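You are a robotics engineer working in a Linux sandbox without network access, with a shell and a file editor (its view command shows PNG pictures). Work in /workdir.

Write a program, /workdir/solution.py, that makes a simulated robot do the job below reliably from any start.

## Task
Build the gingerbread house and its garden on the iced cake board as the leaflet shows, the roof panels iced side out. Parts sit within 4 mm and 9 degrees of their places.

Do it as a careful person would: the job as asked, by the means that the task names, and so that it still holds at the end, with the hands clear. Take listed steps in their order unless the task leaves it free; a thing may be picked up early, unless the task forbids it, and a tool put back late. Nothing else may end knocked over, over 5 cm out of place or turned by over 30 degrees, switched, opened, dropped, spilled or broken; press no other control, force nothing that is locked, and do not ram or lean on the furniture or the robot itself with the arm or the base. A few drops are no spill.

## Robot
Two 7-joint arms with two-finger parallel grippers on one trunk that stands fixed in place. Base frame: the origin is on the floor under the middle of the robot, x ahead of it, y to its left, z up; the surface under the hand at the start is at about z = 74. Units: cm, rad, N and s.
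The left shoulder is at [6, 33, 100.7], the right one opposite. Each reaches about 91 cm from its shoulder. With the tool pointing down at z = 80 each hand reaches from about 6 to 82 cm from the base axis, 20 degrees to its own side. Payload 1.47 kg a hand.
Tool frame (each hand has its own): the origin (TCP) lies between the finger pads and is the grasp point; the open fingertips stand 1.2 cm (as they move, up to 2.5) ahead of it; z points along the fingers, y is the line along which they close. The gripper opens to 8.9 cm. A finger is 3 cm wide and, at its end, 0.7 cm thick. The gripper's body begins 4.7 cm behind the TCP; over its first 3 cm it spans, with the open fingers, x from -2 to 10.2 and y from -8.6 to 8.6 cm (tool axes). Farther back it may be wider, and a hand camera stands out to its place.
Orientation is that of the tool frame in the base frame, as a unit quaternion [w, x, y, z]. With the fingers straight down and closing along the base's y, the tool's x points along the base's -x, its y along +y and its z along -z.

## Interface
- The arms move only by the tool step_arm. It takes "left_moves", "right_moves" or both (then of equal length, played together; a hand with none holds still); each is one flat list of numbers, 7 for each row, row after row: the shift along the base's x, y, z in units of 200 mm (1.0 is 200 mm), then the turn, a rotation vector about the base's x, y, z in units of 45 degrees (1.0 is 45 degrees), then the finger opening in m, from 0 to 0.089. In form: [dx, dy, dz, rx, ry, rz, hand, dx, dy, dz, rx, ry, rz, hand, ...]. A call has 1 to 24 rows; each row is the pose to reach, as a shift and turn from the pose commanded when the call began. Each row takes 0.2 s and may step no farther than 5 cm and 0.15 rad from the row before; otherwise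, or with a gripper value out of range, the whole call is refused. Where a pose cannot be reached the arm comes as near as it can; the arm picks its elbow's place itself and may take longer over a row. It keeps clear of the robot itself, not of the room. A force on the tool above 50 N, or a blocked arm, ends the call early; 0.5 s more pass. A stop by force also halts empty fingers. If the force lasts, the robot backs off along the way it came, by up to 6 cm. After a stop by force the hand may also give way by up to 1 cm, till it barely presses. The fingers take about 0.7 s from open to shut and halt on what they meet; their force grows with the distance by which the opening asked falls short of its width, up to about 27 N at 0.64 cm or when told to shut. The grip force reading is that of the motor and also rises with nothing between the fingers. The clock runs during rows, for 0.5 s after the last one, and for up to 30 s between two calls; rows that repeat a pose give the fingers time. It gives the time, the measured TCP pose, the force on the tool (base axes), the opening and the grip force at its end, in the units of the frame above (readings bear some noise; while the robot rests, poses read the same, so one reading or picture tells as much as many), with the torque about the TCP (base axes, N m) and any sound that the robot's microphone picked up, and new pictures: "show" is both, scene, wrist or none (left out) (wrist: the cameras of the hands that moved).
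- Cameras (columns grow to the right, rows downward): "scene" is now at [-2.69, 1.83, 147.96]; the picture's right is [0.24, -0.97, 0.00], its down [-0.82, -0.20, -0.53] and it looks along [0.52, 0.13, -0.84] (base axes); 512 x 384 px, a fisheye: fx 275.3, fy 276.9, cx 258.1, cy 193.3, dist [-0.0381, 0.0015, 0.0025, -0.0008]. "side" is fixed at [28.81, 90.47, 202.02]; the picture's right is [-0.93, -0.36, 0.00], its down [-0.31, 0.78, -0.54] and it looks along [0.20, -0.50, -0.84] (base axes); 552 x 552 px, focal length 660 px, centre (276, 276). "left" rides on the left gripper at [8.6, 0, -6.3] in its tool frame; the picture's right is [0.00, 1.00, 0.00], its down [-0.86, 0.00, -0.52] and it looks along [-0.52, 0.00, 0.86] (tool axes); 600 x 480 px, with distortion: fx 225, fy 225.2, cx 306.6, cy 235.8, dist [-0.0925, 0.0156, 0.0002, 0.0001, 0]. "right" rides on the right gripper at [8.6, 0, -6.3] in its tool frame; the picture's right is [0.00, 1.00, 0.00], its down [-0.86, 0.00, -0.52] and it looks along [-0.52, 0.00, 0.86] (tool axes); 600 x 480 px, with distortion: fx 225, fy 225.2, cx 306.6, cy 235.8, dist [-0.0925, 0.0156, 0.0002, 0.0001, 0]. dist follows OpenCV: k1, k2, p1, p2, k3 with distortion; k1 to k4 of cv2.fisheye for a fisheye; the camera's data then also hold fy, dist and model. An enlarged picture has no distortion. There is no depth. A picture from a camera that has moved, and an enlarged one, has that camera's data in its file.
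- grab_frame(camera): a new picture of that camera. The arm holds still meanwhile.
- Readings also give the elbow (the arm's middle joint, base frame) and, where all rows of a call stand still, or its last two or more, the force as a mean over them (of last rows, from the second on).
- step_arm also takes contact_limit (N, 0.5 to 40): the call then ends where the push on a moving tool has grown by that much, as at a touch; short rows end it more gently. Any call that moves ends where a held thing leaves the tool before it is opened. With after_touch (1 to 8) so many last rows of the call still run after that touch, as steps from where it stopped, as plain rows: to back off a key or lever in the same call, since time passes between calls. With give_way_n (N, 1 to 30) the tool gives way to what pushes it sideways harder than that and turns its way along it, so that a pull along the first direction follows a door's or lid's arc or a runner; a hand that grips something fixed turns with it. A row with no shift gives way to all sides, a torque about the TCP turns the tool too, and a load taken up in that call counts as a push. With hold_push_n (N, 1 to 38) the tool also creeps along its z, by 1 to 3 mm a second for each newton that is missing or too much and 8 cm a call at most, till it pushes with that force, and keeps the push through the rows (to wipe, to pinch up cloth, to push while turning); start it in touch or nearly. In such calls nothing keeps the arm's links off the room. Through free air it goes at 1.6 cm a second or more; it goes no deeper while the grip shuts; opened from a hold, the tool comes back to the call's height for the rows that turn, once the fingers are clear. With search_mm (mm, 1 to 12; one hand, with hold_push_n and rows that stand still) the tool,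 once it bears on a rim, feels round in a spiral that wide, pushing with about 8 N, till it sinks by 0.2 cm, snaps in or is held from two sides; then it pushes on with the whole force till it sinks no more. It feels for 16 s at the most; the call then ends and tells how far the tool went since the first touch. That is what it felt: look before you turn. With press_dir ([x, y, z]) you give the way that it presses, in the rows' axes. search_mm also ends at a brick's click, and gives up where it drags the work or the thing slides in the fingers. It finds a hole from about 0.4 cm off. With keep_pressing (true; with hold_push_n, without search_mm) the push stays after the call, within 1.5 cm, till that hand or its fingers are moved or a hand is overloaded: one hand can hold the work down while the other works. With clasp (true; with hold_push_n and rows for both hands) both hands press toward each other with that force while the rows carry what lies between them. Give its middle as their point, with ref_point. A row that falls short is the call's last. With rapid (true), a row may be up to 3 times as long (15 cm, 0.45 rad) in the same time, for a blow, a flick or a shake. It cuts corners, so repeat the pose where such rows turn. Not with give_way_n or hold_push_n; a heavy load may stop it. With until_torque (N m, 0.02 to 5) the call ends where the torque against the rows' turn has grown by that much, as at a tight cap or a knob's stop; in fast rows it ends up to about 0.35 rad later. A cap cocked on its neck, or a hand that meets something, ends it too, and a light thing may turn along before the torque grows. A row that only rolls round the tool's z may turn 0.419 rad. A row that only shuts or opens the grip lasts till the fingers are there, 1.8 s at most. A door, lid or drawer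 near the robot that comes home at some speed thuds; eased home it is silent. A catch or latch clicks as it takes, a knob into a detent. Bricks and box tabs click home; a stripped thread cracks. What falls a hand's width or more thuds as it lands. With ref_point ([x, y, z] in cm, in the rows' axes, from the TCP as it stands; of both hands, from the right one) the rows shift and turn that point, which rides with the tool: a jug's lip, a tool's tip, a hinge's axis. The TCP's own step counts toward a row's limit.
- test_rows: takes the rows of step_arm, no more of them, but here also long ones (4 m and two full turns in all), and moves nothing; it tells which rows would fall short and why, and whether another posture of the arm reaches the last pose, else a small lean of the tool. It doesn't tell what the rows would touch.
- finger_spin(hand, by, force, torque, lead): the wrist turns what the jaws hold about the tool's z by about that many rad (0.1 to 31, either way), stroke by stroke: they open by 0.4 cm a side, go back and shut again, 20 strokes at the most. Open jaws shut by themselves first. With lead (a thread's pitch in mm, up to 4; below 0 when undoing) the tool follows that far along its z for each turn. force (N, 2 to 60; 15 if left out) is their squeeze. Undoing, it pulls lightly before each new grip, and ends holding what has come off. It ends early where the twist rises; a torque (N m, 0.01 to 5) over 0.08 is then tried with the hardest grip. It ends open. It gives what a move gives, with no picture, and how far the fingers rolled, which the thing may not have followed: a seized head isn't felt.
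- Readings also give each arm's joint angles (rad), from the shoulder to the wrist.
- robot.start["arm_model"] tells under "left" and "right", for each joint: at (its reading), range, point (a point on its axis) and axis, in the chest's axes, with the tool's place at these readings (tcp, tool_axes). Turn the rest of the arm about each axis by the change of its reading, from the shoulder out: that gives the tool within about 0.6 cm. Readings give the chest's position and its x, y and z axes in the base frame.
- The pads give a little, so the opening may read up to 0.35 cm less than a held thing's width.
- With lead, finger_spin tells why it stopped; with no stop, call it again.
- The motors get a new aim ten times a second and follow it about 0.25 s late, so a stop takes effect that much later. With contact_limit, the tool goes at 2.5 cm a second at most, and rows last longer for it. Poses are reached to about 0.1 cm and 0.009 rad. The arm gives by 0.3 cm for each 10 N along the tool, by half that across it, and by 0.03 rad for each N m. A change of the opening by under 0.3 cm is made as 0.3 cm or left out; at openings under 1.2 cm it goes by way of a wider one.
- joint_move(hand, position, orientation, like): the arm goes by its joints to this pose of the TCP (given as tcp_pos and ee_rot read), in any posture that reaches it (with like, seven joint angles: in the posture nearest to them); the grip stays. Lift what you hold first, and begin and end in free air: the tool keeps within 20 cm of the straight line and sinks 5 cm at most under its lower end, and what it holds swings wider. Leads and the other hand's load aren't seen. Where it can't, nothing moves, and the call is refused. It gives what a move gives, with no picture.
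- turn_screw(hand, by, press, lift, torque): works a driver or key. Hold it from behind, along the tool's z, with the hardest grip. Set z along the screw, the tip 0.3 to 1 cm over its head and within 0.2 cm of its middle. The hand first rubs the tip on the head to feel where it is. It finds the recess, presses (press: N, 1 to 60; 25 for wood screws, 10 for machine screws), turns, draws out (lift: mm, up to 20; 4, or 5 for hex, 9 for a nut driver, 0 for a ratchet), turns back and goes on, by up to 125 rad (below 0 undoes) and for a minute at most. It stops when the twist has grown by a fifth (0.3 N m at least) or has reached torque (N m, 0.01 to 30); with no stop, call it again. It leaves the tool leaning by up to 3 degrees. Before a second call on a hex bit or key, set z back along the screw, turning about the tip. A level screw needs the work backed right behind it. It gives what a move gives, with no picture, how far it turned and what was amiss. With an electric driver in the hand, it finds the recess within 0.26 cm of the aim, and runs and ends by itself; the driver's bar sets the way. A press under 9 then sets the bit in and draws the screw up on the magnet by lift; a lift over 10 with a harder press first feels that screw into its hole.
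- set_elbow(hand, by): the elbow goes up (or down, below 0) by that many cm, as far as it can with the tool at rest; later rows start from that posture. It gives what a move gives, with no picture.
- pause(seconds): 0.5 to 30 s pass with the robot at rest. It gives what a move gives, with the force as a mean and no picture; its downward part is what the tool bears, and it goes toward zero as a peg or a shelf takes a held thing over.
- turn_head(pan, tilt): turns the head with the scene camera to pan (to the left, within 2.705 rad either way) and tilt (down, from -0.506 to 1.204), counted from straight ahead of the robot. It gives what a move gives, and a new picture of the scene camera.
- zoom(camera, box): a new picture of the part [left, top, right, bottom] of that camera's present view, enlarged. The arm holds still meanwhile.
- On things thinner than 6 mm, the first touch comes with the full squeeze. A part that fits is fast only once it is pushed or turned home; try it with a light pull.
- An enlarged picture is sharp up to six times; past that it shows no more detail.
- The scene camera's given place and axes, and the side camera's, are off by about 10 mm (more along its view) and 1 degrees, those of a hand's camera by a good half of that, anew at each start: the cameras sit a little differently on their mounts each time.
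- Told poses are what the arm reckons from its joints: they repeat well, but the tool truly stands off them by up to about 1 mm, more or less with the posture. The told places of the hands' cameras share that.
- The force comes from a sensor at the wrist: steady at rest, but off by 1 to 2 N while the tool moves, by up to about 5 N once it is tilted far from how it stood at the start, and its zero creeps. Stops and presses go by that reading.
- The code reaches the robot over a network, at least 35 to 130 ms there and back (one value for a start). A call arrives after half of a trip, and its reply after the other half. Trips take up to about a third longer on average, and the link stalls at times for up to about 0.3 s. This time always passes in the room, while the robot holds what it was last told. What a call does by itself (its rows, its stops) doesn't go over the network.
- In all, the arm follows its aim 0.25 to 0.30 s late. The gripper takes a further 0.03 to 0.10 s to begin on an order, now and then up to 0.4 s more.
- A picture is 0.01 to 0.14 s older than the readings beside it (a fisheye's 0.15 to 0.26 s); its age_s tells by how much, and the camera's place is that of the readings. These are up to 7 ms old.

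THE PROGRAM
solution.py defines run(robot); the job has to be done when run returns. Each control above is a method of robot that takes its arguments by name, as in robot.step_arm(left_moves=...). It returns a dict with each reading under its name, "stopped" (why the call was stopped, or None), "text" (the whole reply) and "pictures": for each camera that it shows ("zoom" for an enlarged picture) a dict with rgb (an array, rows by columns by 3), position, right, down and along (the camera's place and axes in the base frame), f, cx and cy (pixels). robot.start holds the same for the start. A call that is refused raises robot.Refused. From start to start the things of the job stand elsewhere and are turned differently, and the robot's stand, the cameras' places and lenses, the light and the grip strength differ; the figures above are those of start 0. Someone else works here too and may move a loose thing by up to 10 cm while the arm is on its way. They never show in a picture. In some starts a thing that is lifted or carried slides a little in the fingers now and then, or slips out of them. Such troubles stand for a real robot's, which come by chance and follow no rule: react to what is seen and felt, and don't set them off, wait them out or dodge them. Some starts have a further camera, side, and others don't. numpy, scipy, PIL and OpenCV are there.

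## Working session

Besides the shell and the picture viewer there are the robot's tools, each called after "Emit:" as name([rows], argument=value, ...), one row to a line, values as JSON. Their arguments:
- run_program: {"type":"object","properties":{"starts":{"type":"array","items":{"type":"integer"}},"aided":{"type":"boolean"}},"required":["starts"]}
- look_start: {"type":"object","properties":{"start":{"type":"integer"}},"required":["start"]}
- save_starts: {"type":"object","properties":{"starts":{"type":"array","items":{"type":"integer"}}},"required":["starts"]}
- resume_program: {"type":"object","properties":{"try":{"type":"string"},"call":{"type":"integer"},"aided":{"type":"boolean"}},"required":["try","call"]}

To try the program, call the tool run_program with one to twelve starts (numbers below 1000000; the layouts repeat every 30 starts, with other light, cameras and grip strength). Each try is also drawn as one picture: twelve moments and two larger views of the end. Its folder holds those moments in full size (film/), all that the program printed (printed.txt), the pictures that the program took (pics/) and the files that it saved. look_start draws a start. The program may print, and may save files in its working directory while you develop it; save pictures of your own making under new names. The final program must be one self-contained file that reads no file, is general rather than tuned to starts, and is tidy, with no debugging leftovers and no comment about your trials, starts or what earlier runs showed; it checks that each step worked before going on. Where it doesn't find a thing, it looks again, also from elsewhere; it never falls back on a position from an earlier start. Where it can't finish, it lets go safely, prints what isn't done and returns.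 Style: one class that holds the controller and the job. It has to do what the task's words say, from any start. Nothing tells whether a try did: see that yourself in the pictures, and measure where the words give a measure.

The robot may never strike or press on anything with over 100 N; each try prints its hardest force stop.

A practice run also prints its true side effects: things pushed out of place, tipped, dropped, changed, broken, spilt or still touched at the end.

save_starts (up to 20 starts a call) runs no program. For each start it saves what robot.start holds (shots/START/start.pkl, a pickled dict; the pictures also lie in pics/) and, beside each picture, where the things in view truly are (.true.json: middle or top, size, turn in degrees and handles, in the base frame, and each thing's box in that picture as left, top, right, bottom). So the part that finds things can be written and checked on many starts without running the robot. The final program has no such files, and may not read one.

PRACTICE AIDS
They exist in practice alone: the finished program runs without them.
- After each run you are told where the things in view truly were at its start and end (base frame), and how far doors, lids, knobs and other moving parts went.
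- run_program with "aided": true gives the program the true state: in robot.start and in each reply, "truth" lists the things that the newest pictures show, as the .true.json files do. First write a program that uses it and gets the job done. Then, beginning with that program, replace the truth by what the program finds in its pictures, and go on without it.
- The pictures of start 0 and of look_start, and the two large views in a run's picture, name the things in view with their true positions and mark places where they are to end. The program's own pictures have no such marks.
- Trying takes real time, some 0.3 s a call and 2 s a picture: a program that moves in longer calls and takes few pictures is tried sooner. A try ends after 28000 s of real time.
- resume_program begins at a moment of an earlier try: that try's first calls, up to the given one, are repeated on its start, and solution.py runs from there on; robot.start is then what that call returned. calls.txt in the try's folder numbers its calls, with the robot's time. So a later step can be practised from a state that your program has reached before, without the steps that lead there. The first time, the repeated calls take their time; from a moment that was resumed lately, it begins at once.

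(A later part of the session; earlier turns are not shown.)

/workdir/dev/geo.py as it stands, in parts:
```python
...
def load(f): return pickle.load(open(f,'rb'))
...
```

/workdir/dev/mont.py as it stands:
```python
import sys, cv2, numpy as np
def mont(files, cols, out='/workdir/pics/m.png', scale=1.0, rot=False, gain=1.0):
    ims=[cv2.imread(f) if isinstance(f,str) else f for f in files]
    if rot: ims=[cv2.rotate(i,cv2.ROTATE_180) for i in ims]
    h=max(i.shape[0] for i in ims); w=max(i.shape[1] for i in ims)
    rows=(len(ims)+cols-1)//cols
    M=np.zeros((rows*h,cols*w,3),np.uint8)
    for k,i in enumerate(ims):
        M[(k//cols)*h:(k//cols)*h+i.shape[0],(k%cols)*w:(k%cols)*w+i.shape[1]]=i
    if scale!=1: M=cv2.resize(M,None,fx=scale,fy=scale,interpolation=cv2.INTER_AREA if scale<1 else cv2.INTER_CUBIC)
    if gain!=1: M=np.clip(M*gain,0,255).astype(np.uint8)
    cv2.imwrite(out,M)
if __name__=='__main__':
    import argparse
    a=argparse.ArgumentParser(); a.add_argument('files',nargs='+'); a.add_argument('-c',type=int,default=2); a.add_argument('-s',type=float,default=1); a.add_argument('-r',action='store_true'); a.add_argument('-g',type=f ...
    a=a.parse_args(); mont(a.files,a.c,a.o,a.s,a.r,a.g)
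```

Emit:
run_program(starts=[0,1,2,3,4,5,6,7,8,9], aided=true)

```text
start 0: the program ran to its end; ended at 30 s after 14 calls; force stops 0; side effects: none; picture: runs/011_start0/film.png
truly, at the start (base frame, cm): iced cake board middle [51.1, 14.6, 75.0], turned 170.0 degrees; gingerbread wall middle [47.6, 59.6, 78.2], turned -115.0 degrees; gingerbread gable middle [61.2, 46.2, 80.9], turned -115.0 degrees; gingerbread roof panel middle [50.3, 51.3, 79.2], turned -115.0 degrees; tree foot middle [73.1, -9.6, 77.5], turned -86.0 degrees; tree top middle [78.6, -9.3, 78.8], turned -86.0 degrees; gingerbread man middle [67.6, -10.0, 78.1], turned -86.0 degrees; gingerbread fence middle [62.1, -9.8, 76.6], turned -86.0 degrees; gingerbread wall middle [42.2, 48.1, 78.2], turned -115.0 degrees; gingerbread gable middle [66.1, 43.8, 80.9], turned -115.0 degrees; gingerbread roof panel middle [55.6, 48.8, 79.2], turned -115.0 degrees; tree foot middle [73.7, -19.6, 77.5], turned -86.0 degrees; tree top middle [79.2, -19.3, 78.8], turned -86.0 degrees; gingerbread man middle [68.2, -20.0, 78.1], turned -86.0 degrees; gingerbread fence middle [62.8, -20.8, 76.6], turned -86.0 degrees; candy stick middle [53.6, 38.2, 76.3], turned -25.0 degrees
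truly, at the end (base frame, cm): iced cake board middle [51.1, 14.6, 75.0], turned 170.0 degrees; gingerbread wall middle [47.6, 59.6, 78.2], turned -115.0 degrees; gingerbread gable middle [61.2, 46.2, 80.9], turned -115.0 degrees; gingerbread roof panel middle [50.3, 51.3, 79.2], turned -115.0 degrees; tree foot middle [73.1, -9.6, 77.5], turned -86.0 degrees; tree top middle [78.6, -9.3, 78.8], turned -86.0 degrees; gingerbread man middle [67.6, -10.0, 78.1], turned -86.0 degrees; gingerbread fence middle [62.1, -9.8, 76.6], turned -86.0 degrees; gingerbread wall middle [42.2, 48.1, 78.2], turned -115.0 degrees; gingerbread gable middle [66.1, 43.8, 80.9], turned -115.0 degrees; gingerbread roof panel middle [55.6, 48.8, 79.2], turned -115.0 degrees; tree foot middle [73.7, -19.6, 77.5], turned -86.0 degrees; tree top middle [79.2, -19.3, 78.8], turned -86.0 degrees; gingerbread man middle [68.2, -20.0, 78.1], turned -86.0 degrees; gingerbread fence middle [62.8, -20.8, 76.6], turned -86.0 degrees; candy stick middle [53.6, 38.2, 76.3], turned -25.0 degrees
left [ 0.04 -0.02 -0.04  0.12  0.06  0.03] [1.007, -0.787, -0.621, 2.377, -0.63, 1.29, -2.251] [-0.89, 49.61, 124.39] tw 142 129 st 35.2 100
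right [ 0.03 -0.07  0.   -0.21 -0.03  0.21] [1.168, -0.665, -0.593, 2.328, -0.586, 1.262, -2.079] [3.02, -47.61, 126.52] tw -131 -119 st 36.8 100
right [ 0.03  0.   -0.03  0.19  0.07 -0.31] [0.892, 0.197, -0.737, 1.864, 0.084, 0.7, 0.133] [14.71, -27.8, 128.69] tw 23 8 st 48.6 76
right [ 0.04  0.02  0.07 -0.24 -0.08  0.4 ] [0.866, -0.698, -0.747, 2.251, -0.457, 1.452, -1.258] [-1.6, -47.4, 125.59] tw -82 -72 st 39.0 111
left [-0.01 -0.09  0.03 -0.09  0.07 -0.14] [0.888, 0.253, -0.621, 1.782, 0.026, 0.733, 0.3] [15.61, 26.01, 127.98] tw -30 -17 st 50.4 77
left [ 0.02  0.03  0.   -0.24 -0.08  0.08] [0.703, -0.724, -0.873, 2.183, -0.536, 1.492, -1.55] [-4.3, 47.0, 124.92] tw 102 89 st 40.3 112

start 1: the program ran to its end; ended at 30 s after 14 calls; force stops 0; side effects: none; picture: runs/011_start1/film.png
truly, at the start (base frame, cm): iced cake board middle [68.8, 19.2, 75.0], turned 175.0 degrees; gingerbread wall middle [52.0, 54.2, 78.2], turned -64.0 degrees; gingerbread gable middle [71.0, 56.3, 80.9], turned -64.0 degrees; gingerbread roof panel middle [60.2, 51.1, 79.2], turned -64.0 degrees; tree foot middle [71.0, -6.0, 77.5], turned -90.0 degrees; tree top middle [76.5, -6.0, 78.8], turned -90.0 degrees; gingerbread man middle [65.5, -6.0, 78.1], turned -90.0 degrees; gingerbread fence middle [60.0, -5.5, 76.6], turned -90.0 degrees; gingerbread wall middle [57.6, 42.7, 78.2], turned -64.0 degrees; gingerbread gable middle [76.0, 58.7, 80.9], turned -64.0 degrees; gingerbread roof panel middle [65.4, 53.6, 79.2], turned -64.0 degrees; tree foot middle [71.0, -16.0, 77.5], turned -90.0 degrees; tree top middle [76.5, -16.0, 78.8], turned -90.0 degrees; gingerbread man middle [65.5, -16.0, 78.1], turned -90.0 degrees; gingerbread fence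 middle [60.0, -16.5, 76.6], turned -90.0 degrees; candy stick middle [72.4, 45.4, 76.3], turned 26.0 degrees
truly, at the end (base frame, cm): iced cake board middle [68.8, 19.2, 75.0], turned 175.0 degrees; gingerbread wall middle [52.0, 54.2, 78.2], turned -64.0 degrees; gingerbread gable middle [71.0, 56.3, 80.9], turned -64.0 degrees; gingerbread roof panel middle [60.2, 51.1, 79.2], turned -64.0 degrees; tree foot middle [71.0, -6.0, 77.5], turned -90.0 degrees; tree top middle [76.5, -6.0, 78.8], turned -90.0 degrees; gingerbread man middle [65.5, -6.0, 78.1], turned -90.0 degrees; gingerbread fence middle [60.0, -5.5, 76.6], turned -90.0 degrees; gingerbread wall middle [57.6, 42.7, 78.2], turned -64.0 degrees; gingerbread gable middle [76.0, 58.7, 80.9], turned -64.0 degrees; gingerbread roof panel middle [65.4, 53.6, 79.2], turned -64.0 degrees; tree foot middle [71.0, -16.0, 77.5], turned -90.0 degrees; tree top middle [76.5, -16.0, 78.8], turned -90.0 degrees; gingerbread man middle [65.5, -16.0, 78.1], turned -90.0 degrees; gingerbread fence middle [60.0, -16.5, 76.6], turned -90.0 degrees; candy stick middle [72.4, 45.4, 76.3], turned 26.0 degrees
left [ 0.04  0.03 -0.03 -0.24  0.13  0.08] [0.483, -0.627, -0.264, 2.407, -0.314, 1.133, -2.527] [-4.89, 40.29, 127.4] tw 142 145 st 35.2 100
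right [ 0.02 -0.06  0.08 -0.26 -0.15 -0.01] [0.805, -0.564, -0.337, 2.349, -0.387, 1.157, -2.253] [-0.7, -42.48, 128.09] tw -131 -129 st 36.8 100
right [ 0.05 -0.11  0.    0.16  0.18 -0.2 ] [0.475, 0.155, -0.286, 1.864, -0.061, 0.696, 0.237] [15.09, -30.0, 128.89] tw 23 14 st 48.6 76
right [-0.08 -0.1  -0.03 -0.08 -0.08  0.16] [0.492, -0.546, -0.503, 2.265, -0.26, 1.37, -1.461] [-2.79, -40.59, 128.11] tw -82 -84 st 39.0 111
left [ 0.03  0.02 -0.04  0.27 -0.04 -0.17] [0.319, 0.215, 0.01, 1.77, -0.213, 0.756, 0.459] [16.8, 29.41, 128.2] tw -30 -26 st 50.4 77
left [-0.03 -0.03  0.05  0.24 -0.08 -0.16] [0.098, -0.457, -0.48, 2.218, -0.211, 1.337, -1.855] [-2.5, 36.3, 129.0] tw 102 106 st 40.3 112

start 2: the program ran to its end; ended at 30 s after 14 calls; force stops 0; side effects: none; picture: runs/011_start2/film.png
truly, at the start (base frame, cm): iced cake board middle [62.4, 8.5, 75.0], turned -172.0 degrees; gingerbread wall middle [53.9, 43.1, 78.2], turned -84.0 degrees; gingerbread gable middle [72.4, 38.5, 80.9], turned -84.0 degrees; gingerbread roof panel middle [60.5, 37.3, 79.2], turned -84.0 degrees; tree foot middle [71.0, -21.0, 77.5], turned -90.0 degrees; tree top middle [76.5, -21.0, 78.8], turned -90.0 degrees; gingerbread man middle [65.5, -21.0, 78.1], turned -90.0 degrees; gingerbread fence middle [60.0, -20.5, 76.6], turned -90.0 degrees; gingerbread wall middle [55.2, 30.3, 78.2], turned -84.0 degrees; gingerbread gable middle [77.9, 39.0, 80.9], turned -84.0 degrees; gingerbread roof panel middle [66.3, 37.9, 79.2], turned -84.0 degrees; tree foot middle [71.0, -31.0, 77.5], turned -90.0 degrees; tree top middle [76.5, -31.0, 78.8], turned -90.0 degrees; gingerbread man middle [65.5, -31.0, 78.1], turned -90.0 degrees; gingerbread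 fence middle [60.0, -31.5, 76.6], turned -90.0 degrees; candy stick middle [70.0, 27.8, 76.3], turned 6.0 degrees
truly, at the end (base frame, cm): iced cake board middle [62.4, 8.5, 75.0], turned -172.0 degrees; gingerbread wall middle [53.9, 43.1, 78.2], turned -84.0 degrees; gingerbread gable middle [72.4, 38.5, 80.9], turned -84.0 degrees; gingerbread roof panel middle [60.5, 37.3, 79.2], turned -84.0 degrees; tree foot middle [71.0, -21.0, 77.5], turned -90.0 degrees; tree top middle [76.5, -21.0, 78.8], turned -90.0 degrees; gingerbread man middle [65.5, -21.0, 78.1], turned -90.0 degrees; gingerbread fence middle [60.0, -20.5, 76.6], turned -90.0 degrees; gingerbread wall middle [55.2, 30.3, 78.2], turned -84.0 degrees; gingerbread gable middle [77.9, 39.0, 80.9], turned -84.0 degrees; gingerbread roof panel middle [66.3, 37.9, 79.2], turned -84.0 degrees; tree foot middle [71.0, -31.0, 77.5], turned -90.0 degrees; tree top middle [76.5, -31.0, 78.8], turned -90.0 degrees; gingerbread man middle [65.5, -31.0, 78.1], turned -90.0 degrees; gingerbread fence middle [60.0, -31.5, 76.6], turned -90.0 degrees; candy stick middle [70.0, 27.8, 76.3], turned 6.0 degrees
left [-0.02 -0.03  0.02  0.02  0.17  0.29] [0.99, -0.773, -0.613, 2.375, -0.616, 1.281, -2.265] [-1.0, 49.21, 124.72] tw 142 130 st 35.2 100
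right [ 0.01 -0.01  0.02 -0.23 -0.15  0.21] [1.197, -0.674, -0.611, 2.325, -0.604, 1.272, -2.065] [3.41, -48.0, 126.29] tw -131 -118 st 36.8 100
right [ 0.08 -0.01 -0.01  0.36 -0.18 -0.04] [0.927, 0.208, -0.778, 1.857, 0.106, 0.707, 0.124] [14.8, -27.5, 128.6] tw 23 7 st 48.6 76
right [-0.02 -0.08  0.08 -0.16  0.49 -0.16] [0.888, -0.717, -0.764, 2.25, -0.468, 1.463, -1.258] [-1.52, -48.01, 125.3] tw -82 -72 st 39.0 111
left [-0.01  0.03  0.   -0.15 -0.29 -0.39] [0.871, 0.255, -0.6, 1.773, 0.023, 0.744, 0.311] [15.7, 26.1, 128.01] tw -30 -18 st 50.4 77
left [-0.04 -0.03  0.03  0.16 -0.   -0.16] [0.686, -0.716, -0.866, 2.189, -0.527, 1.478, -1.557] [-4.4, 46.6, 125.0] tw 102 89 st 40.3 112

start 3: the program ran to its end; ended at 44 s after 16 calls; force stops 0; side effects: none; picture: runs/011_start3/film.png
truly, at the start (base frame, cm): iced cake board middle [69.1, 16.5, 75.0], turned 0.0 degrees; gingerbread wall middle [57.9, 61.0, 78.2], turned -112.0 degrees; gingerbread gable middle [72.2, 48.4, 80.9], turned -112.0 degrees; gingerbread roof panel middle [61.1, 52.9, 79.2], turned -112.0 degrees; tree foot middle [62.4, -13.7, 77.5], turned -75.0 degrees; tree top middle [67.7, -12.2, 78.8], turned -75.0 degrees; gingerbread man middle [57.1, -15.1, 78.1], turned -75.0 degrees; gingerbread fence middle [51.6, -16.1, 76.6], turned -75.0 degrees; gingerbread wall middle [53.1, 49.1, 78.2], turned -112.0 degrees; gingerbread gable middle [77.3, 46.4, 80.9], turned -112.0 degrees; gingerbread roof panel middle [66.5, 50.7, 79.2], turned -112.0 degrees; tree foot middle [65.0, -23.3, 77.5], turned -75.0 degrees; tree top middle [70.3, -21.9, 78.8], turned -75.0 degrees; gingerbread man middle [59.7, -24.7, 78.1], turned -75.0 degrees; gingerbread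 fence middle [54.5, -26.7, 76.6], turned -75.0 degrees; candy stick middle [65.1, 40.0, 76.3], turned -22.0 degrees
truly, at the end (base frame, cm): iced cake board middle [69.1, 16.5, 75.0], turned 0.0 degrees; gingerbread wall middle [57.9, 61.0, 78.2], turned -112.0 degrees; gingerbread gable middle [72.2, 48.4, 80.9], turned -112.0 degrees; gingerbread roof panel middle [61.1, 52.9, 79.2], turned -112.0 degrees; tree foot middle [62.4, -13.7, 77.5], turned -75.0 degrees; tree top middle [67.7, -12.2, 78.8], turned -75.0 degrees; gingerbread man middle [57.1, -15.1, 78.1], turned -75.0 degrees; gingerbread fence middle [51.6, -16.1, 76.6], turned -75.0 degrees; gingerbread wall middle [53.1, 49.1, 78.2], turned -112.0 degrees; gingerbread gable middle [77.3, 46.4, 80.9], turned -112.0 degrees; gingerbread roof panel middle [66.5, 50.7, 79.2], turned -112.0 degrees; tree foot middle [65.0, -23.3, 77.5], turned -75.0 degrees; tree top middle [70.3, -21.9, 78.8], turned -75.0 degrees; gingerbread man middle [59.7, -24.7, 78.1], turned -75.0 degrees; gingerbread fence middle [54.5, -26.7, 76.6], turned -75.0 degrees; candy stick middle [65.1, 40.0, 76.3], turned -22.0 degrees
left [ 0.04  0.01 -0.02  0.23  0.08  0.02] [0.473, -0.628, -0.258, 2.409, -0.304, 1.127, -2.534] [-5.09, 40.2, 127.4] tw 142 145 st 35.2 100
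right [ 0.06 -0.04 -0.06  0.1  -0.32  0.18] [0.618, -0.538, -0.185, 2.353, -0.298, 1.131, -2.325] [-2.09, -39.89, 128.51] tw -131 -133 st 36.8 100
right [ 0.    0.    0.11  0.07  0.54 -0.34] [0.3, 0.148, -0.103, 1.871, -0.112, 0.689, 0.267] [15.18, -30.69, 128.89] tw 23 15 st 48.6 76
right [ 0.02 -0.05 -0.09 -0.08 -0.24  0.32] [0.267, -0.496, -0.328, 2.269, -0.162, 1.347, -1.553] [-2.8, -37.19, 128.82] tw -82 -89 st 39.0 111
left [ 0.07  0.01  0.01 -0.25  0.07  0.06] [0.314, 0.213, 0.012, 1.775, -0.199, 0.745, 0.443] [16.8, 29.4, 128.19] tw -30 -25 st 50.4 77
left [-0.07  0.11  0.04 -0.16 -0.32 -0.08] [0.098, -0.457, -0.478, 2.218, -0.215, 1.342, -1.857] [-2.47, 36.31, 129.0] tw 102 106 st 40.3 112

start 4: the program ran to its end; ended at 30 s after 14 calls; force stops 0; side effects: none; picture: runs/011_start4/film.png
truly, at the start (base frame, cm): iced cake board middle [66.1, -0.3, 75.0], turned -85.0 degrees; gingerbread wall middle [44.0, 38.6, 78.2], turned -96.0 degrees; gingerbread gable middle [61.3, 30.4, 80.9], turned -96.0 degrees; gingerbread roof panel middle [49.4, 31.6, 79.2], turned -96.0 degrees; tree foot middle [64.4, -26.5, 77.5], turned -88.0 degrees; tree top middle [69.9, -26.3, 78.8], turned -88.0 degrees; gingerbread man middle [58.9, -26.7, 78.1], turned -88.0 degrees; gingerbread fence middle [53.4, -26.4, 76.6], turned -88.0 degrees; gingerbread wall middle [42.8, 25.8, 78.2], turned -96.0 degrees; gingerbread gable middle [66.8, 29.9, 80.9], turned -96.0 degrees; gingerbread roof panel middle [55.1, 31.0, 79.2], turned -96.0 degrees; tree foot middle [64.8, -36.5, 77.5], turned -88.0 degrees; tree top middle [70.3, -36.3, 78.8], turned -88.0 degrees; gingerbread man middle [59.3, -36.7, 78.1], turned -88.0 degrees; gingerbread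 fence middle [53.8, -37.4, 76.6], turned -88.0 degrees; candy stick middle [56.8, 20.4, 76.3], turned -6.0 degrees
truly, at the end (base frame, cm): iced cake board middle [66.1, -0.3, 75.0], turned -85.0 degrees; gingerbread wall middle [44.0, 38.6, 78.2], turned -96.0 degrees; gingerbread gable middle [61.3, 30.4, 80.9], turned -96.0 degrees; gingerbread roof panel middle [49.4, 31.6, 79.2], turned -96.0 degrees; tree foot middle [64.4, -26.5, 77.5], turned -88.0 degrees; tree top middle [69.9, -26.3, 78.8], turned -88.0 degrees; gingerbread man middle [58.9, -26.7, 78.1], turned -88.0 degrees; gingerbread fence middle [53.4, -26.4, 76.6], turned -88.0 degrees; gingerbread wall middle [42.8, 25.8, 78.2], turned -96.0 degrees; gingerbread gable middle [66.8, 29.9, 80.9], turned -96.0 degrees; gingerbread roof panel middle [55.1, 31.0, 79.2], turned -96.0 degrees; tree foot middle [64.8, -36.5, 77.5], turned -88.0 degrees; tree top middle [70.3, -36.3, 78.8], turned -88.0 degrees; gingerbread man middle [59.3, -36.7, 78.1], turned -88.0 degrees; gingerbread fence middle [53.8, -37.4, 76.6], turned -88.0 degrees; candy stick middle [56.8, 20.4, 76.3], turned -6.0 degrees
left [ 0.03  0.04  0.03  0.03 -0.18  0.04] [0.29, -0.611, -0.117, 2.419, -0.204, 1.098, -2.621] [-5.9, 37.2, 127.71] tw 142 150 st 35.2 100
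right [ 0.08 -0.04 -0.    0.27  0.24  0.03] [1.218, -0.677, -0.623, 2.318, -0.611, 1.29, -2.059] [3.7, -48.2, 126.2] tw -131 -118 st 36.8 100
right [ 0.01  0.05 -0.   -0.4  -0.29 -0.32] [0.941, 0.213, -0.792, 1.854, 0.096, 0.716, 0.131] [14.81, -27.31, 128.59] tw 23 8 st 48.6 76
right [ 0.05  0.06 -0.05  0.16  0.    0.16] [0.902, -0.712, -0.768, 2.239, -0.473, 1.47, -1.244] [-1.19, -48.01, 125.39] tw -82 -71 st 39.0 111
left [-0.   -0.05 -0.02  0.22  0.07  0.05] [0.141, 0.216, 0.206, 1.773, -0.276, 0.757, 0.496] [17.11, 30.3, 128.2] tw -30 -28 st 50.4 77
left [ 0.06  0.01  0.01  0.    0.32 -0.32] [-0.117, -0.417, -0.309, 2.217, -0.122, 1.328, -1.937] [-1.51, 33.7, 129.51] tw 102 111 st 40.3 112

start 5: the program ran to its end; ended at 30 s after 14 calls; force stops 0; side effects: none; picture: runs/011_start5/film.png
truly, at the start (base frame, cm): iced cake board middle [48.6, 10.5, 75.0], turned -18.0 degrees; gingerbread wall middle [58.3, 47.2, 78.2], turned -87.0 degrees; gingerbread gable middle [76.5, 41.7, 80.9], turned -87.0 degrees; gingerbread roof panel middle [64.6, 41.1, 79.2], turned -87.0 degrees; tree foot middle [71.0, -16.0, 77.5], turned -90.0 degrees; tree top middle [76.5, -16.0, 78.8], turned -90.0 degrees; gingerbread man middle [65.5, -16.0, 78.1], turned -90.0 degrees; gingerbread fence middle [60.0, -15.5, 76.6], turned -90.0 degrees; gingerbread wall middle [58.9, 34.4, 78.2], turned -87.0 degrees; gingerbread gable middle [82.0, 41.9, 80.9], turned -87.0 degrees; gingerbread roof panel middle [70.4, 41.4, 79.2], turned -87.0 degrees; tree foot middle [71.0, -26.0, 77.5], turned -90.0 degrees; tree top middle [76.5, -26.0, 78.8], turned -90.0 degrees; gingerbread man middle [65.5, -26.0, 78.1], turned -90.0 degrees; gingerbread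 fence middle [60.0, -26.5, 76.6], turned -90.0 degrees; candy stick middle [73.6, 31.1, 76.3], turned 3.0 degrees
truly, at the end (base frame, cm): iced cake board middle [48.6, 10.5, 75.0], turned -18.0 degrees; gingerbread wall middle [58.3, 47.2, 78.2], turned -87.0 degrees; gingerbread gable middle [76.5, 41.7, 80.9], turned -87.0 degrees; gingerbread roof panel middle [64.6, 41.1, 79.2], turned -87.0 degrees; tree foot middle [71.0, -16.0, 77.5], turned -90.0 degrees; tree top middle [76.5, -16.0, 78.8], turned -90.0 degrees; gingerbread man middle [65.5, -16.0, 78.1], turned -90.0 degrees; gingerbread fence middle [60.0, -15.5, 76.6], turned -90.0 degrees; gingerbread wall middle [58.9, 34.4, 78.2], turned -87.0 degrees; gingerbread gable middle [82.0, 41.9, 80.9], turned -87.0 degrees; gingerbread roof panel middle [70.4, 41.4, 79.2], turned -87.0 degrees; tree foot middle [71.0, -26.0, 77.5], turned -90.0 degrees; tree top middle [76.5, -26.0, 78.8], turned -90.0 degrees; gingerbread man middle [65.5, -26.0, 78.1], turned -90.0 degrees; gingerbread fence middle [60.0, -26.5, 76.6], turned -90.0 degrees; candy stick middle [73.6, 31.1, 76.3], turned 3.0 degrees
left [-0.    0.   -0.01 -0.19 -0.1   0.19] [0.983, -0.773, -0.606, 2.379, -0.618, 1.279, -2.264] [-1.09, 49.1, 124.71] tw 142 130 st 35.2 100
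right [-0.02 -0.02  0.04  0.01  0.05  0.07] [1.304, -0.719, -0.675, 2.313, -0.667, 1.321, -2.016] [4.88, -49.52, 125.4] tw -131 -116 st 36.8 100
right [-0.02  0.06 -0.02 -0.02 -0.18  0.11] [1.037, 0.232, -0.901, 1.859, 0.157, 0.714, 0.094] [14.59, -26.6, 128.49] tw 23 5 st 48.6 76
right [ 0.07 -0.06 -0.03 -0.    0.16 -0.32] [0.979, -0.768, -0.806, 2.238, -0.522, 1.503, -1.201] [-0.69, -49.8, 124.29] tw -82 -69 st 39.0 111
left [-0.    0.01  0.    0.34 -0.29  0.07] [0.852, 0.251, -0.578, 1.77, 0.002, 0.747, 0.318] [15.8, 26.2, 128.0] tw -30 -18 st 50.4 77
left [ 0.    0.09 -0.01  0.16  0.32 -0.16] [0.672, -0.71, -0.86, 2.189, -0.513, 1.477, -1.566] [-4.5, 46.38, 125.1] tw 102 90 st 40.3 112

start 6: the program ran to its end; ended at 30 s after 14 calls; force stops 0; side effects: none; picture: runs/011_start6/film.png
truly, at the start (base frame, cm): iced cake board middle [64.5, 1.3, 75.0], turned 176.0 degrees; gingerbread wall middle [62.6, 44.9, 78.2], turned -91.0 degrees; gingerbread gable middle [80.5, 38.2, 80.9], turned -91.0 degrees; gingerbread roof panel middle [68.5, 38.4, 79.2], turned -91.0 degrees; tree foot middle [72.3, -26.3, 77.5], turned -100.0 degrees; tree top middle [77.7, -27.3, 78.8], turned -100.0 degrees; gingerbread man middle [66.8, -25.4, 78.1], turned -100.0 degrees; gingerbread fence middle [61.5, -23.9, 76.6], turned -100.0 degrees; gingerbread wall middle [62.4, 32.1, 78.2], turned -91.0 degrees; gingerbread gable middle [86.0, 38.1, 80.9], turned -91.0 degrees; gingerbread roof panel middle [74.3, 38.3, 79.2], turned -91.0 degrees; tree foot middle [70.5, -36.2, 77.5], turned -100.0 degrees; tree top middle [76.0, -37.1, 78.8], turned -100.0 degrees; gingerbread man middle [65.1, -35.2, 78.1], turned -100.0 degrees; gingerbread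 fence middle [59.6, -34.8, 76.6], turned -100.0 degrees; candy stick middle [76.8, 27.8, 76.3], turned -1.0 degrees
truly, at the end (base frame, cm): iced cake board middle [64.5, 1.3, 75.0], turned 176.0 degrees; gingerbread wall middle [62.6, 44.9, 78.2], turned -91.0 degrees; gingerbread gable middle [80.5, 38.2, 80.9], turned -91.0 degrees; gingerbread roof panel middle [68.5, 38.4, 79.2], turned -91.0 degrees; tree foot middle [72.3, -26.3, 77.5], turned -100.0 degrees; tree top middle [77.7, -27.3, 78.8], turned -100.0 degrees; gingerbread man middle [66.8, -25.4, 78.1], turned -100.0 degrees; gingerbread fence middle [61.5, -23.9, 76.6], turned -100.0 degrees; gingerbread wall middle [62.4, 32.1, 78.2], turned -91.0 degrees; gingerbread gable middle [86.0, 38.1, 80.9], turned -91.0 degrees; gingerbread roof panel middle [74.3, 38.3, 79.2], turned -91.0 degrees; tree foot middle [70.5, -36.2, 77.5], turned -100.0 degrees; tree top middle [76.0, -37.1, 78.8], turned -100.0 degrees; gingerbread man middle [65.1, -35.2, 78.1], turned -100.0 degrees; gingerbread fence middle [59.6, -34.8, 76.6], turned -100.0 degrees; candy stick middle [76.8, 27.8, 76.3], turned -1.0 degrees
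left [ 0.03  0.03  0.02 -0.14  0.26  0.07] [0.503, -0.628, -0.279, 2.407, -0.321, 1.134, -2.52] [-4.8, 40.59, 127.38] tw 142 144 st 35.2 100
right [ 0.02 -0.15  0.05  0.13 -0.2   0.3 ] [0.995, -0.604, -0.475, 2.337, -0.494, 1.21, -2.159] [1.0, -45.01, 127.51] tw -131 -124 st 36.8 100
right [ 0.05 -0.05 -0.01  0.05  0.18 -0.22] [0.646, 0.168, -0.469, 1.864, -0.016, 0.696, 0.206] [15.01, -29.21, 128.81] tw 23 12 st 48.6 76
right [ 0.01 -0.01 -0.03 -0.24  0.08 -0.16] [0.684, -0.611, -0.637, 2.258, -0.353, 1.401, -1.372] [-2.4, -43.89, 127.1] tw -82 -79 st 39.0 111
left [ 0.03 -0.06  0.03  0.06 -0.29  0.25] [0.333, 0.216, -0.009, 1.766, -0.194, 0.757, 0.436] [16.81, 29.29, 128.18] tw -30 -25 st 50.4 77
left [ 0.03  0.03 -0.01  0.16 -0.16 -0.4 ] [0.119, -0.466, -0.494, 2.22, -0.222, 1.34, -1.843] [-2.7, 36.5, 128.9] tw 102 106 st 40.3 112

start 7: the program ran to its end; ended at 31 s after 14 calls; force stops 0; side effects: none; picture: runs/011_start7/film.png
truly, at the start (base frame, cm): iced cake board middle [62.7, 19.0, 75.0], turned -178.0 degrees; gingerbread wall middle [49.9, 61.0, 78.2], turned -113.0 degrees; gingerbread gable middle [63.9, 48.0, 80.9], turned -113.0 degrees; gingerbread roof panel middle [52.9, 52.7, 79.2], turned -113.0 degrees; tree foot middle [71.9, -4.3, 77.5], turned -84.0 degrees; tree top middle [77.4, -3.7, 78.8], turned -84.0 degrees; gingerbread man middle [66.5, -4.9, 78.1], turned -84.0 degrees; gingerbread fence middle [61.0, -5.1, 76.6], turned -84.0 degrees; gingerbread wall middle [44.8, 49.2, 78.2], turned -113.0 degrees; gingerbread gable middle [68.9, 45.8, 80.9], turned -113.0 degrees; gingerbread roof panel middle [58.2, 50.4, 79.2], turned -113.0 degrees; tree foot middle [73.1, -14.3, 77.5], turned -84.0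 degrees; tree top middle [78.5, -13.6, 78.8], turned -84.0 degrees; gingerbread man middle [67.6, -14.9, 78.1], turned -84.0 degrees; gingerbread fence middle [62.2, -16.0, 76.6], turned -84.0 degrees; candy stick middle [56.5, 39.8, 76.3], turned -23.0 degrees
truly, at the end (base frame, cm): iced cake board middle [62.7, 19.0, 75.0], turned -178.0 degrees; gingerbread wall middle [49.9, 61.0, 78.2], turned -113.0 degrees; gingerbread gable middle [63.9, 48.0, 80.9], turned -113.0 degrees; gingerbread roof panel middle [52.9, 52.7, 79.2], turned -113.0 degrees; tree foot middle [71.9, -4.3, 77.5], turned -84.0 degrees; tree top middle [77.4, -3.7, 78.8], turned -84.0 degrees; gingerbread man middle [66.5, -4.9, 78.1], turned -84.0 degrees; gingerbread fence middle [61.0, -5.1, 76.6], turned -84.0 degrees; gingerbread wall middle [44.8, 49.2, 78.2], turned -113.0 degrees; gingerbread gable middle [68.9, 45.8, 80.9], turned -113.0 degrees; gingerbread roof panel middle [58.2, 50.4, 79.2], turned -113.0 degrees; tree foot middle [73.1, -14.3, 77.5], turned -84.0 degrees; tree top middle [78.5, -13.6, 78.8], turned -84.0 degrees; gingerbread man middle [67.6, -14.9, 78.1], turned -84.0 degrees; gingerbread fence middle [62.2, -16.0, 76.6], turned -84.0 degrees; candy stick middle [56.5, 39.8, 76.3], turned -23.0 degrees
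left [ 0.05  0.02 -0.03  0.1  -0.05 -0.2 ] [1.119, -0.848, -0.679, 2.37, -0.705, 1.347, -2.182] [0.51, 51.8, 123.09] tw 142 125 st 35.2 100
right [ 0.02 -0.03  0.06 -0.02 -0.18  0.07] [0.398, -0.529, -0.014, 2.361, -0.183, 1.101, -2.426] [-3.39, -37.0, 128.69] tw -131 -139 st 36.8 100
right [-0.01  0.01 -0.04  0.19 -0.04 -0.31] [0.094, 0.15, 0.113, 1.861, -0.155, 0.709, 0.295] [15.4, -31.52, 128.9] tw 23 17 st 48.6 76
right [ 0.06  0.02  0.   -0.08  0.41  0.32] [0.07, -0.469, -0.176, 2.271, -0.075, 1.333, -1.637] [-2.61, -34.51, 129.21] tw -82 -94 st 39.0 111
left [-0.04 -0.03  0.06  0.09 -0.18  0.14] [1.018, 0.288, -0.77, 1.773, 0.099, 0.745, 0.25] [15.41, 24.79, 127.69] tw -30 -14 st 50.4 77
left [ 0.    0.05 -0.02 -0.16  0.32 -0.16] [0.819, -0.822, -0.918, 2.169, -0.616, 1.559, -1.464] [-4.09, 49.89, 123.0] tw 102 84 st 40.3 112

start 8: the program ran to its end; ended at 31 s after 14 calls; force stops 0; side effects: none; picture: runs/011_start8/film.png
truly, at the start (base frame, cm): iced cake board middle [61.9, 8.4, 75.0], turned -7.0 degrees; gingerbread wall middle [57.3, 53.0, 78.2], turned -103.0 degrees; gingerbread gable middle [73.4, 42.7, 80.9], turned -103.0 degrees; gingerbread roof panel middle [61.7, 45.4, 79.2], turned -103.0 degrees; tree foot middle [72.6, -19.3, 77.5], turned -99.0 degrees; tree top middle [78.1, -20.1, 78.8], turned -99.0 degrees; gingerbread man middle [67.2, -18.5, 78.1], turned -99.0 degrees; gingerbread fence middle [61.8, -17.2, 76.6], turned -99.0 degrees; gingerbread wall middle [54.4, 40.6, 78.2], turned -103.0 degrees; gingerbread gable middle [78.7, 41.4, 80.9], turned -103.0 degrees; gingerbread roof panel middle [67.3, 44.1, 79.2], turned -103.0 degrees; tree foot middle [71.1, -29.2, 77.5], turned -99.0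 degrees; tree top middle [76.6, -30.0, 78.8], turned -99.0 degrees; gingerbread man middle [65.7, -28.4, 78.1], turned -99.0 degrees; gingerbread fence middle [60.2, -28.0, 76.6], turned -99.0 degrees; candy stick middle [67.6, 33.4, 76.3], turned -13.0 degrees
truly, at the end (base frame, cm): iced cake board middle [61.9, 8.4, 75.0], turned -7.0 degrees; gingerbread wall middle [57.3, 53.0, 78.2], turned -103.0 degrees; gingerbread gable middle [73.4, 42.7, 80.9], turned -103.0 degrees; gingerbread roof panel middle [61.7, 45.4, 79.2], turned -103.0 degrees; tree foot middle [72.6, -19.3, 77.5], turned -99.0 degrees; tree top middle [78.1, -20.1, 78.8], turned -99.0 degrees; gingerbread man middle [67.2, -18.5, 78.1], turned -99.0 degrees; gingerbread fence middle [61.8, -17.2, 76.6], turned -99.0 degrees; gingerbread wall middle [54.4, 40.6, 78.2], turned -103.0 degrees; gingerbread gable middle [78.7, 41.4, 80.9], turned -103.0 degrees; gingerbread roof panel middle [67.3, 44.1, 79.2], turned -103.0 degrees; tree foot middle [71.1, -29.2, 77.5], turned -99.0 degrees; tree top middle [76.6, -30.0, 78.8], turned -99.0 degrees; gingerbread man middle [65.7, -28.4, 78.1], turned -99.0 degrees; gingerbread fence middle [60.2, -28.0, 76.6], turned -99.0 degrees; candy stick middle [67.6, 33.4, 76.3], turned -13.0 degrees
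left [-0.02  0.02 -0.01  0.1  -0.05 -0.2 ] [1.115, -0.845, -0.679, 2.368, -0.702, 1.344, -2.185] [0.5, 51.71, 123.18] tw 142 125 st 35.2 100
right [ 0.   -0.03  0.03 -0.02 -0.07 -0.04] [1.197, -0.672, -0.611, 2.323, -0.604, 1.276, -2.068] [3.4, -47.9, 126.3] tw -131 -118 st 36.8 100
right [ 0.01 -0.02 -0.09  0.11 -0.04  0.02] [0.916, 0.201, -0.763, 1.862, 0.089, 0.703, 0.138] [14.71, -27.58, 128.71] tw 23 8 st 48.6 76
right [ 0.01 -0.05  0.04 -0.24 -0.08 -0.16] [0.885, -0.71, -0.757, 2.25, -0.471, 1.461, -1.257] [-1.49, -47.91, 125.41] tw -82 -72 st 39.0 111
left [-0.04 -0.01  0.05 -0.02 -0.18  0.11] [1.018, 0.286, -0.77, 1.775, 0.103, 0.744, 0.248] [15.3, 24.8, 127.79] tw -30 -14 st 50.4 77
left [ 0.    0.   -0.07 -0.32  0.16  0.16] [0.808, -0.808, -0.915, 2.169, -0.606, 1.55, -1.48] [-4.09, 49.6, 123.32] tw 102 85 st 40.3 112

start 9: the program ran to its end; ended at 30 s after 14 calls; force stops 0; side effects: none; picture: runs/011_start9/film.png
truly, at the start (base frame, cm): iced cake board middle [56.9, 10.9, 75.0], turned -9.0 degrees; gingerbread wall middle [56.0, 50.3, 78.2], turned -82.0 degrees; gingerbread gable middle [74.8, 46.4, 80.9], turned -82.0 degrees; gingerbread roof panel middle [62.9, 44.7, 79.2], turned -82.0 degrees; tree foot middle [73.1, -20.8, 77.5], turned -96.0 degrees; tree top middle [78.6, -21.4, 78.8], turned -96.0 degrees; gingerbread man middle [67.6, -20.2, 78.1], turned -96.0 degrees; gingerbread fence middle [62.2, -19.1, 76.6], turned -96.0 degrees; gingerbread wall middle [57.8, 37.6, 78.2], turned -82.0 degrees; gingerbread gable middle [80.2, 47.1, 80.9], turned -82.0 degrees; gingerbread roof panel middle [68.6, 45.5, 79.2], turned -82.0 degrees; tree foot middle [72.0, -30.7, 77.5], turned -96.0 degrees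; tree top middle [77.5, -31.3, 78.8], turned -96.0 degrees; gingerbread man middle [66.5, -30.1, 78.1], turned -96.0 degrees; gingerbread fence middle [61.0, -30.0, 76.6], turned -96.0 degrees; candy stick middle [72.7, 35.6, 76.3], turned 8.0 degrees
truly, at the end (base frame, cm): iced cake board middle [56.9, 10.9, 75.0], turned -9.0 degrees; gingerbread wall middle [56.0, 50.3, 78.2], turned -82.0 degrees; gingerbread gable middle [74.8, 46.4, 80.9], turned -82.0 degrees; gingerbread roof panel middle [62.9, 44.7, 79.2], turned -82.0 degrees; tree foot middle [73.1, -20.8, 77.5], turned -96.0 degrees; tree top middle [78.6, -21.4, 78.8], turned -96.0 degrees; gingerbread man middle [67.6, -20.2, 78.1], turned -96.0 degrees; gingerbread fence middle [62.2, -19.1, 76.6], turned -96.0 degrees; gingerbread wall middle [57.8, 37.6, 78.2], turned -82.0 degrees; gingerbread gable middle [80.2, 47.1, 80.9], turned -82.0 degrees; gingerbread roof panel middle [68.6, 45.5, 79.2], turned -82.0 degrees; tree foot middle [72.0, -30.7, 77.5], turned -96.0 degrees; tree top middle [77.5, -31.3, 78.8], turned -96.0 degrees; gingerbread man middle [66.5, -30.1, 78.1], turned -96.0 degrees; gingerbread fence middle [61.0, -30.0, 76.6], turned -96.0 degrees; candy stick middle [72.7, 35.6, 76.3], turned 8.0 degrees
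left [ 0.03  0.05 -0.05  0.15 -0.05  0.14] [0.492, -0.634, -0.272, 2.41, -0.318, 1.129, -2.525] [-4.99, 40.51, 127.32] tw 142 145 st 35.2 100
right [-0.01 -0.04 -0.06 -0.23  0.19 -0.13] [1.204, -0.675, -0.618, 2.32, -0.604, 1.279, -2.07] [3.52, -48.11, 126.22] tw -131 -119 st 36.8 100
right [-0.   -0.04  0.08  0.09 -0.29  0.14] [0.922, 0.209, -0.77, 1.855, 0.101, 0.71, 0.133] [14.8, -27.4, 128.61] tw 23 8 st 48.6 76
right [-0.05 -0.02 -0.05 -0.08 -0.08  0.  ] [0.89, -0.71, -0.761, 2.244, -0.469, 1.464, -1.253] [-1.4, -47.9, 125.41] tw -82 -72 st 39.0 111
left [ 0.03  0.01  0.04 -0.06  0.18 -0.25] [0.328, 0.211, -0.002, 1.777, -0.201, 0.744, 0.45] [16.7, 29.42, 128.18] tw -30 -26 st 50.4 77
left [-0.04 -0.02  0.01  0.08 -0.08  0.32] [0.115, -0.461, -0.492, 2.215, -0.218, 1.342, -1.861] [-2.52, 36.49, 129.01] tw 102 107 st 40.3 112
```

```bash
cd /workdir/runs; python ../dev/mont.py 011_start1/s[ABCD].png 011_start8/s[ABCD].png 011_start3/s[ABCD].png -c 4 -r -s 0.8; python ../dev/mont.py 011_start[0-5]/sH.png -c 3 -o ../pics/m2.png; python -c "
import pickle
for n in 'AH':
    p=pickle.load(open(f'011_start1/s{n}.pkl','rb')); print({k:v for k,v in p.items() if k not in('rgb','state')})"
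```

```text
{'position': array([ 32.28,  27.48, 108.89]), 'right': array([-0.2577,  0.9662,  0.0036]), 'down': array([0.6709, 0.1762, 0.7203]), 'along': array([ 0.6954,  0.188 , -0.6936]), 'f': 195.4, 'cx': 307.3, 'cy': 235.7, 'age_s': 0.031}
{'position': array([ -1.61,   0.87, 149.01]), 'right': array([ 0.101 , -0.9949,  0.    ]), 'down': array([-0.7659, -0.0777, -0.6383]), 'along': array([ 0.635 ,  0.0645, -0.7698]), 'f': 329.8, 'cx': 256.0, 'cy': 256.4, 'age_s': 0.226}
```

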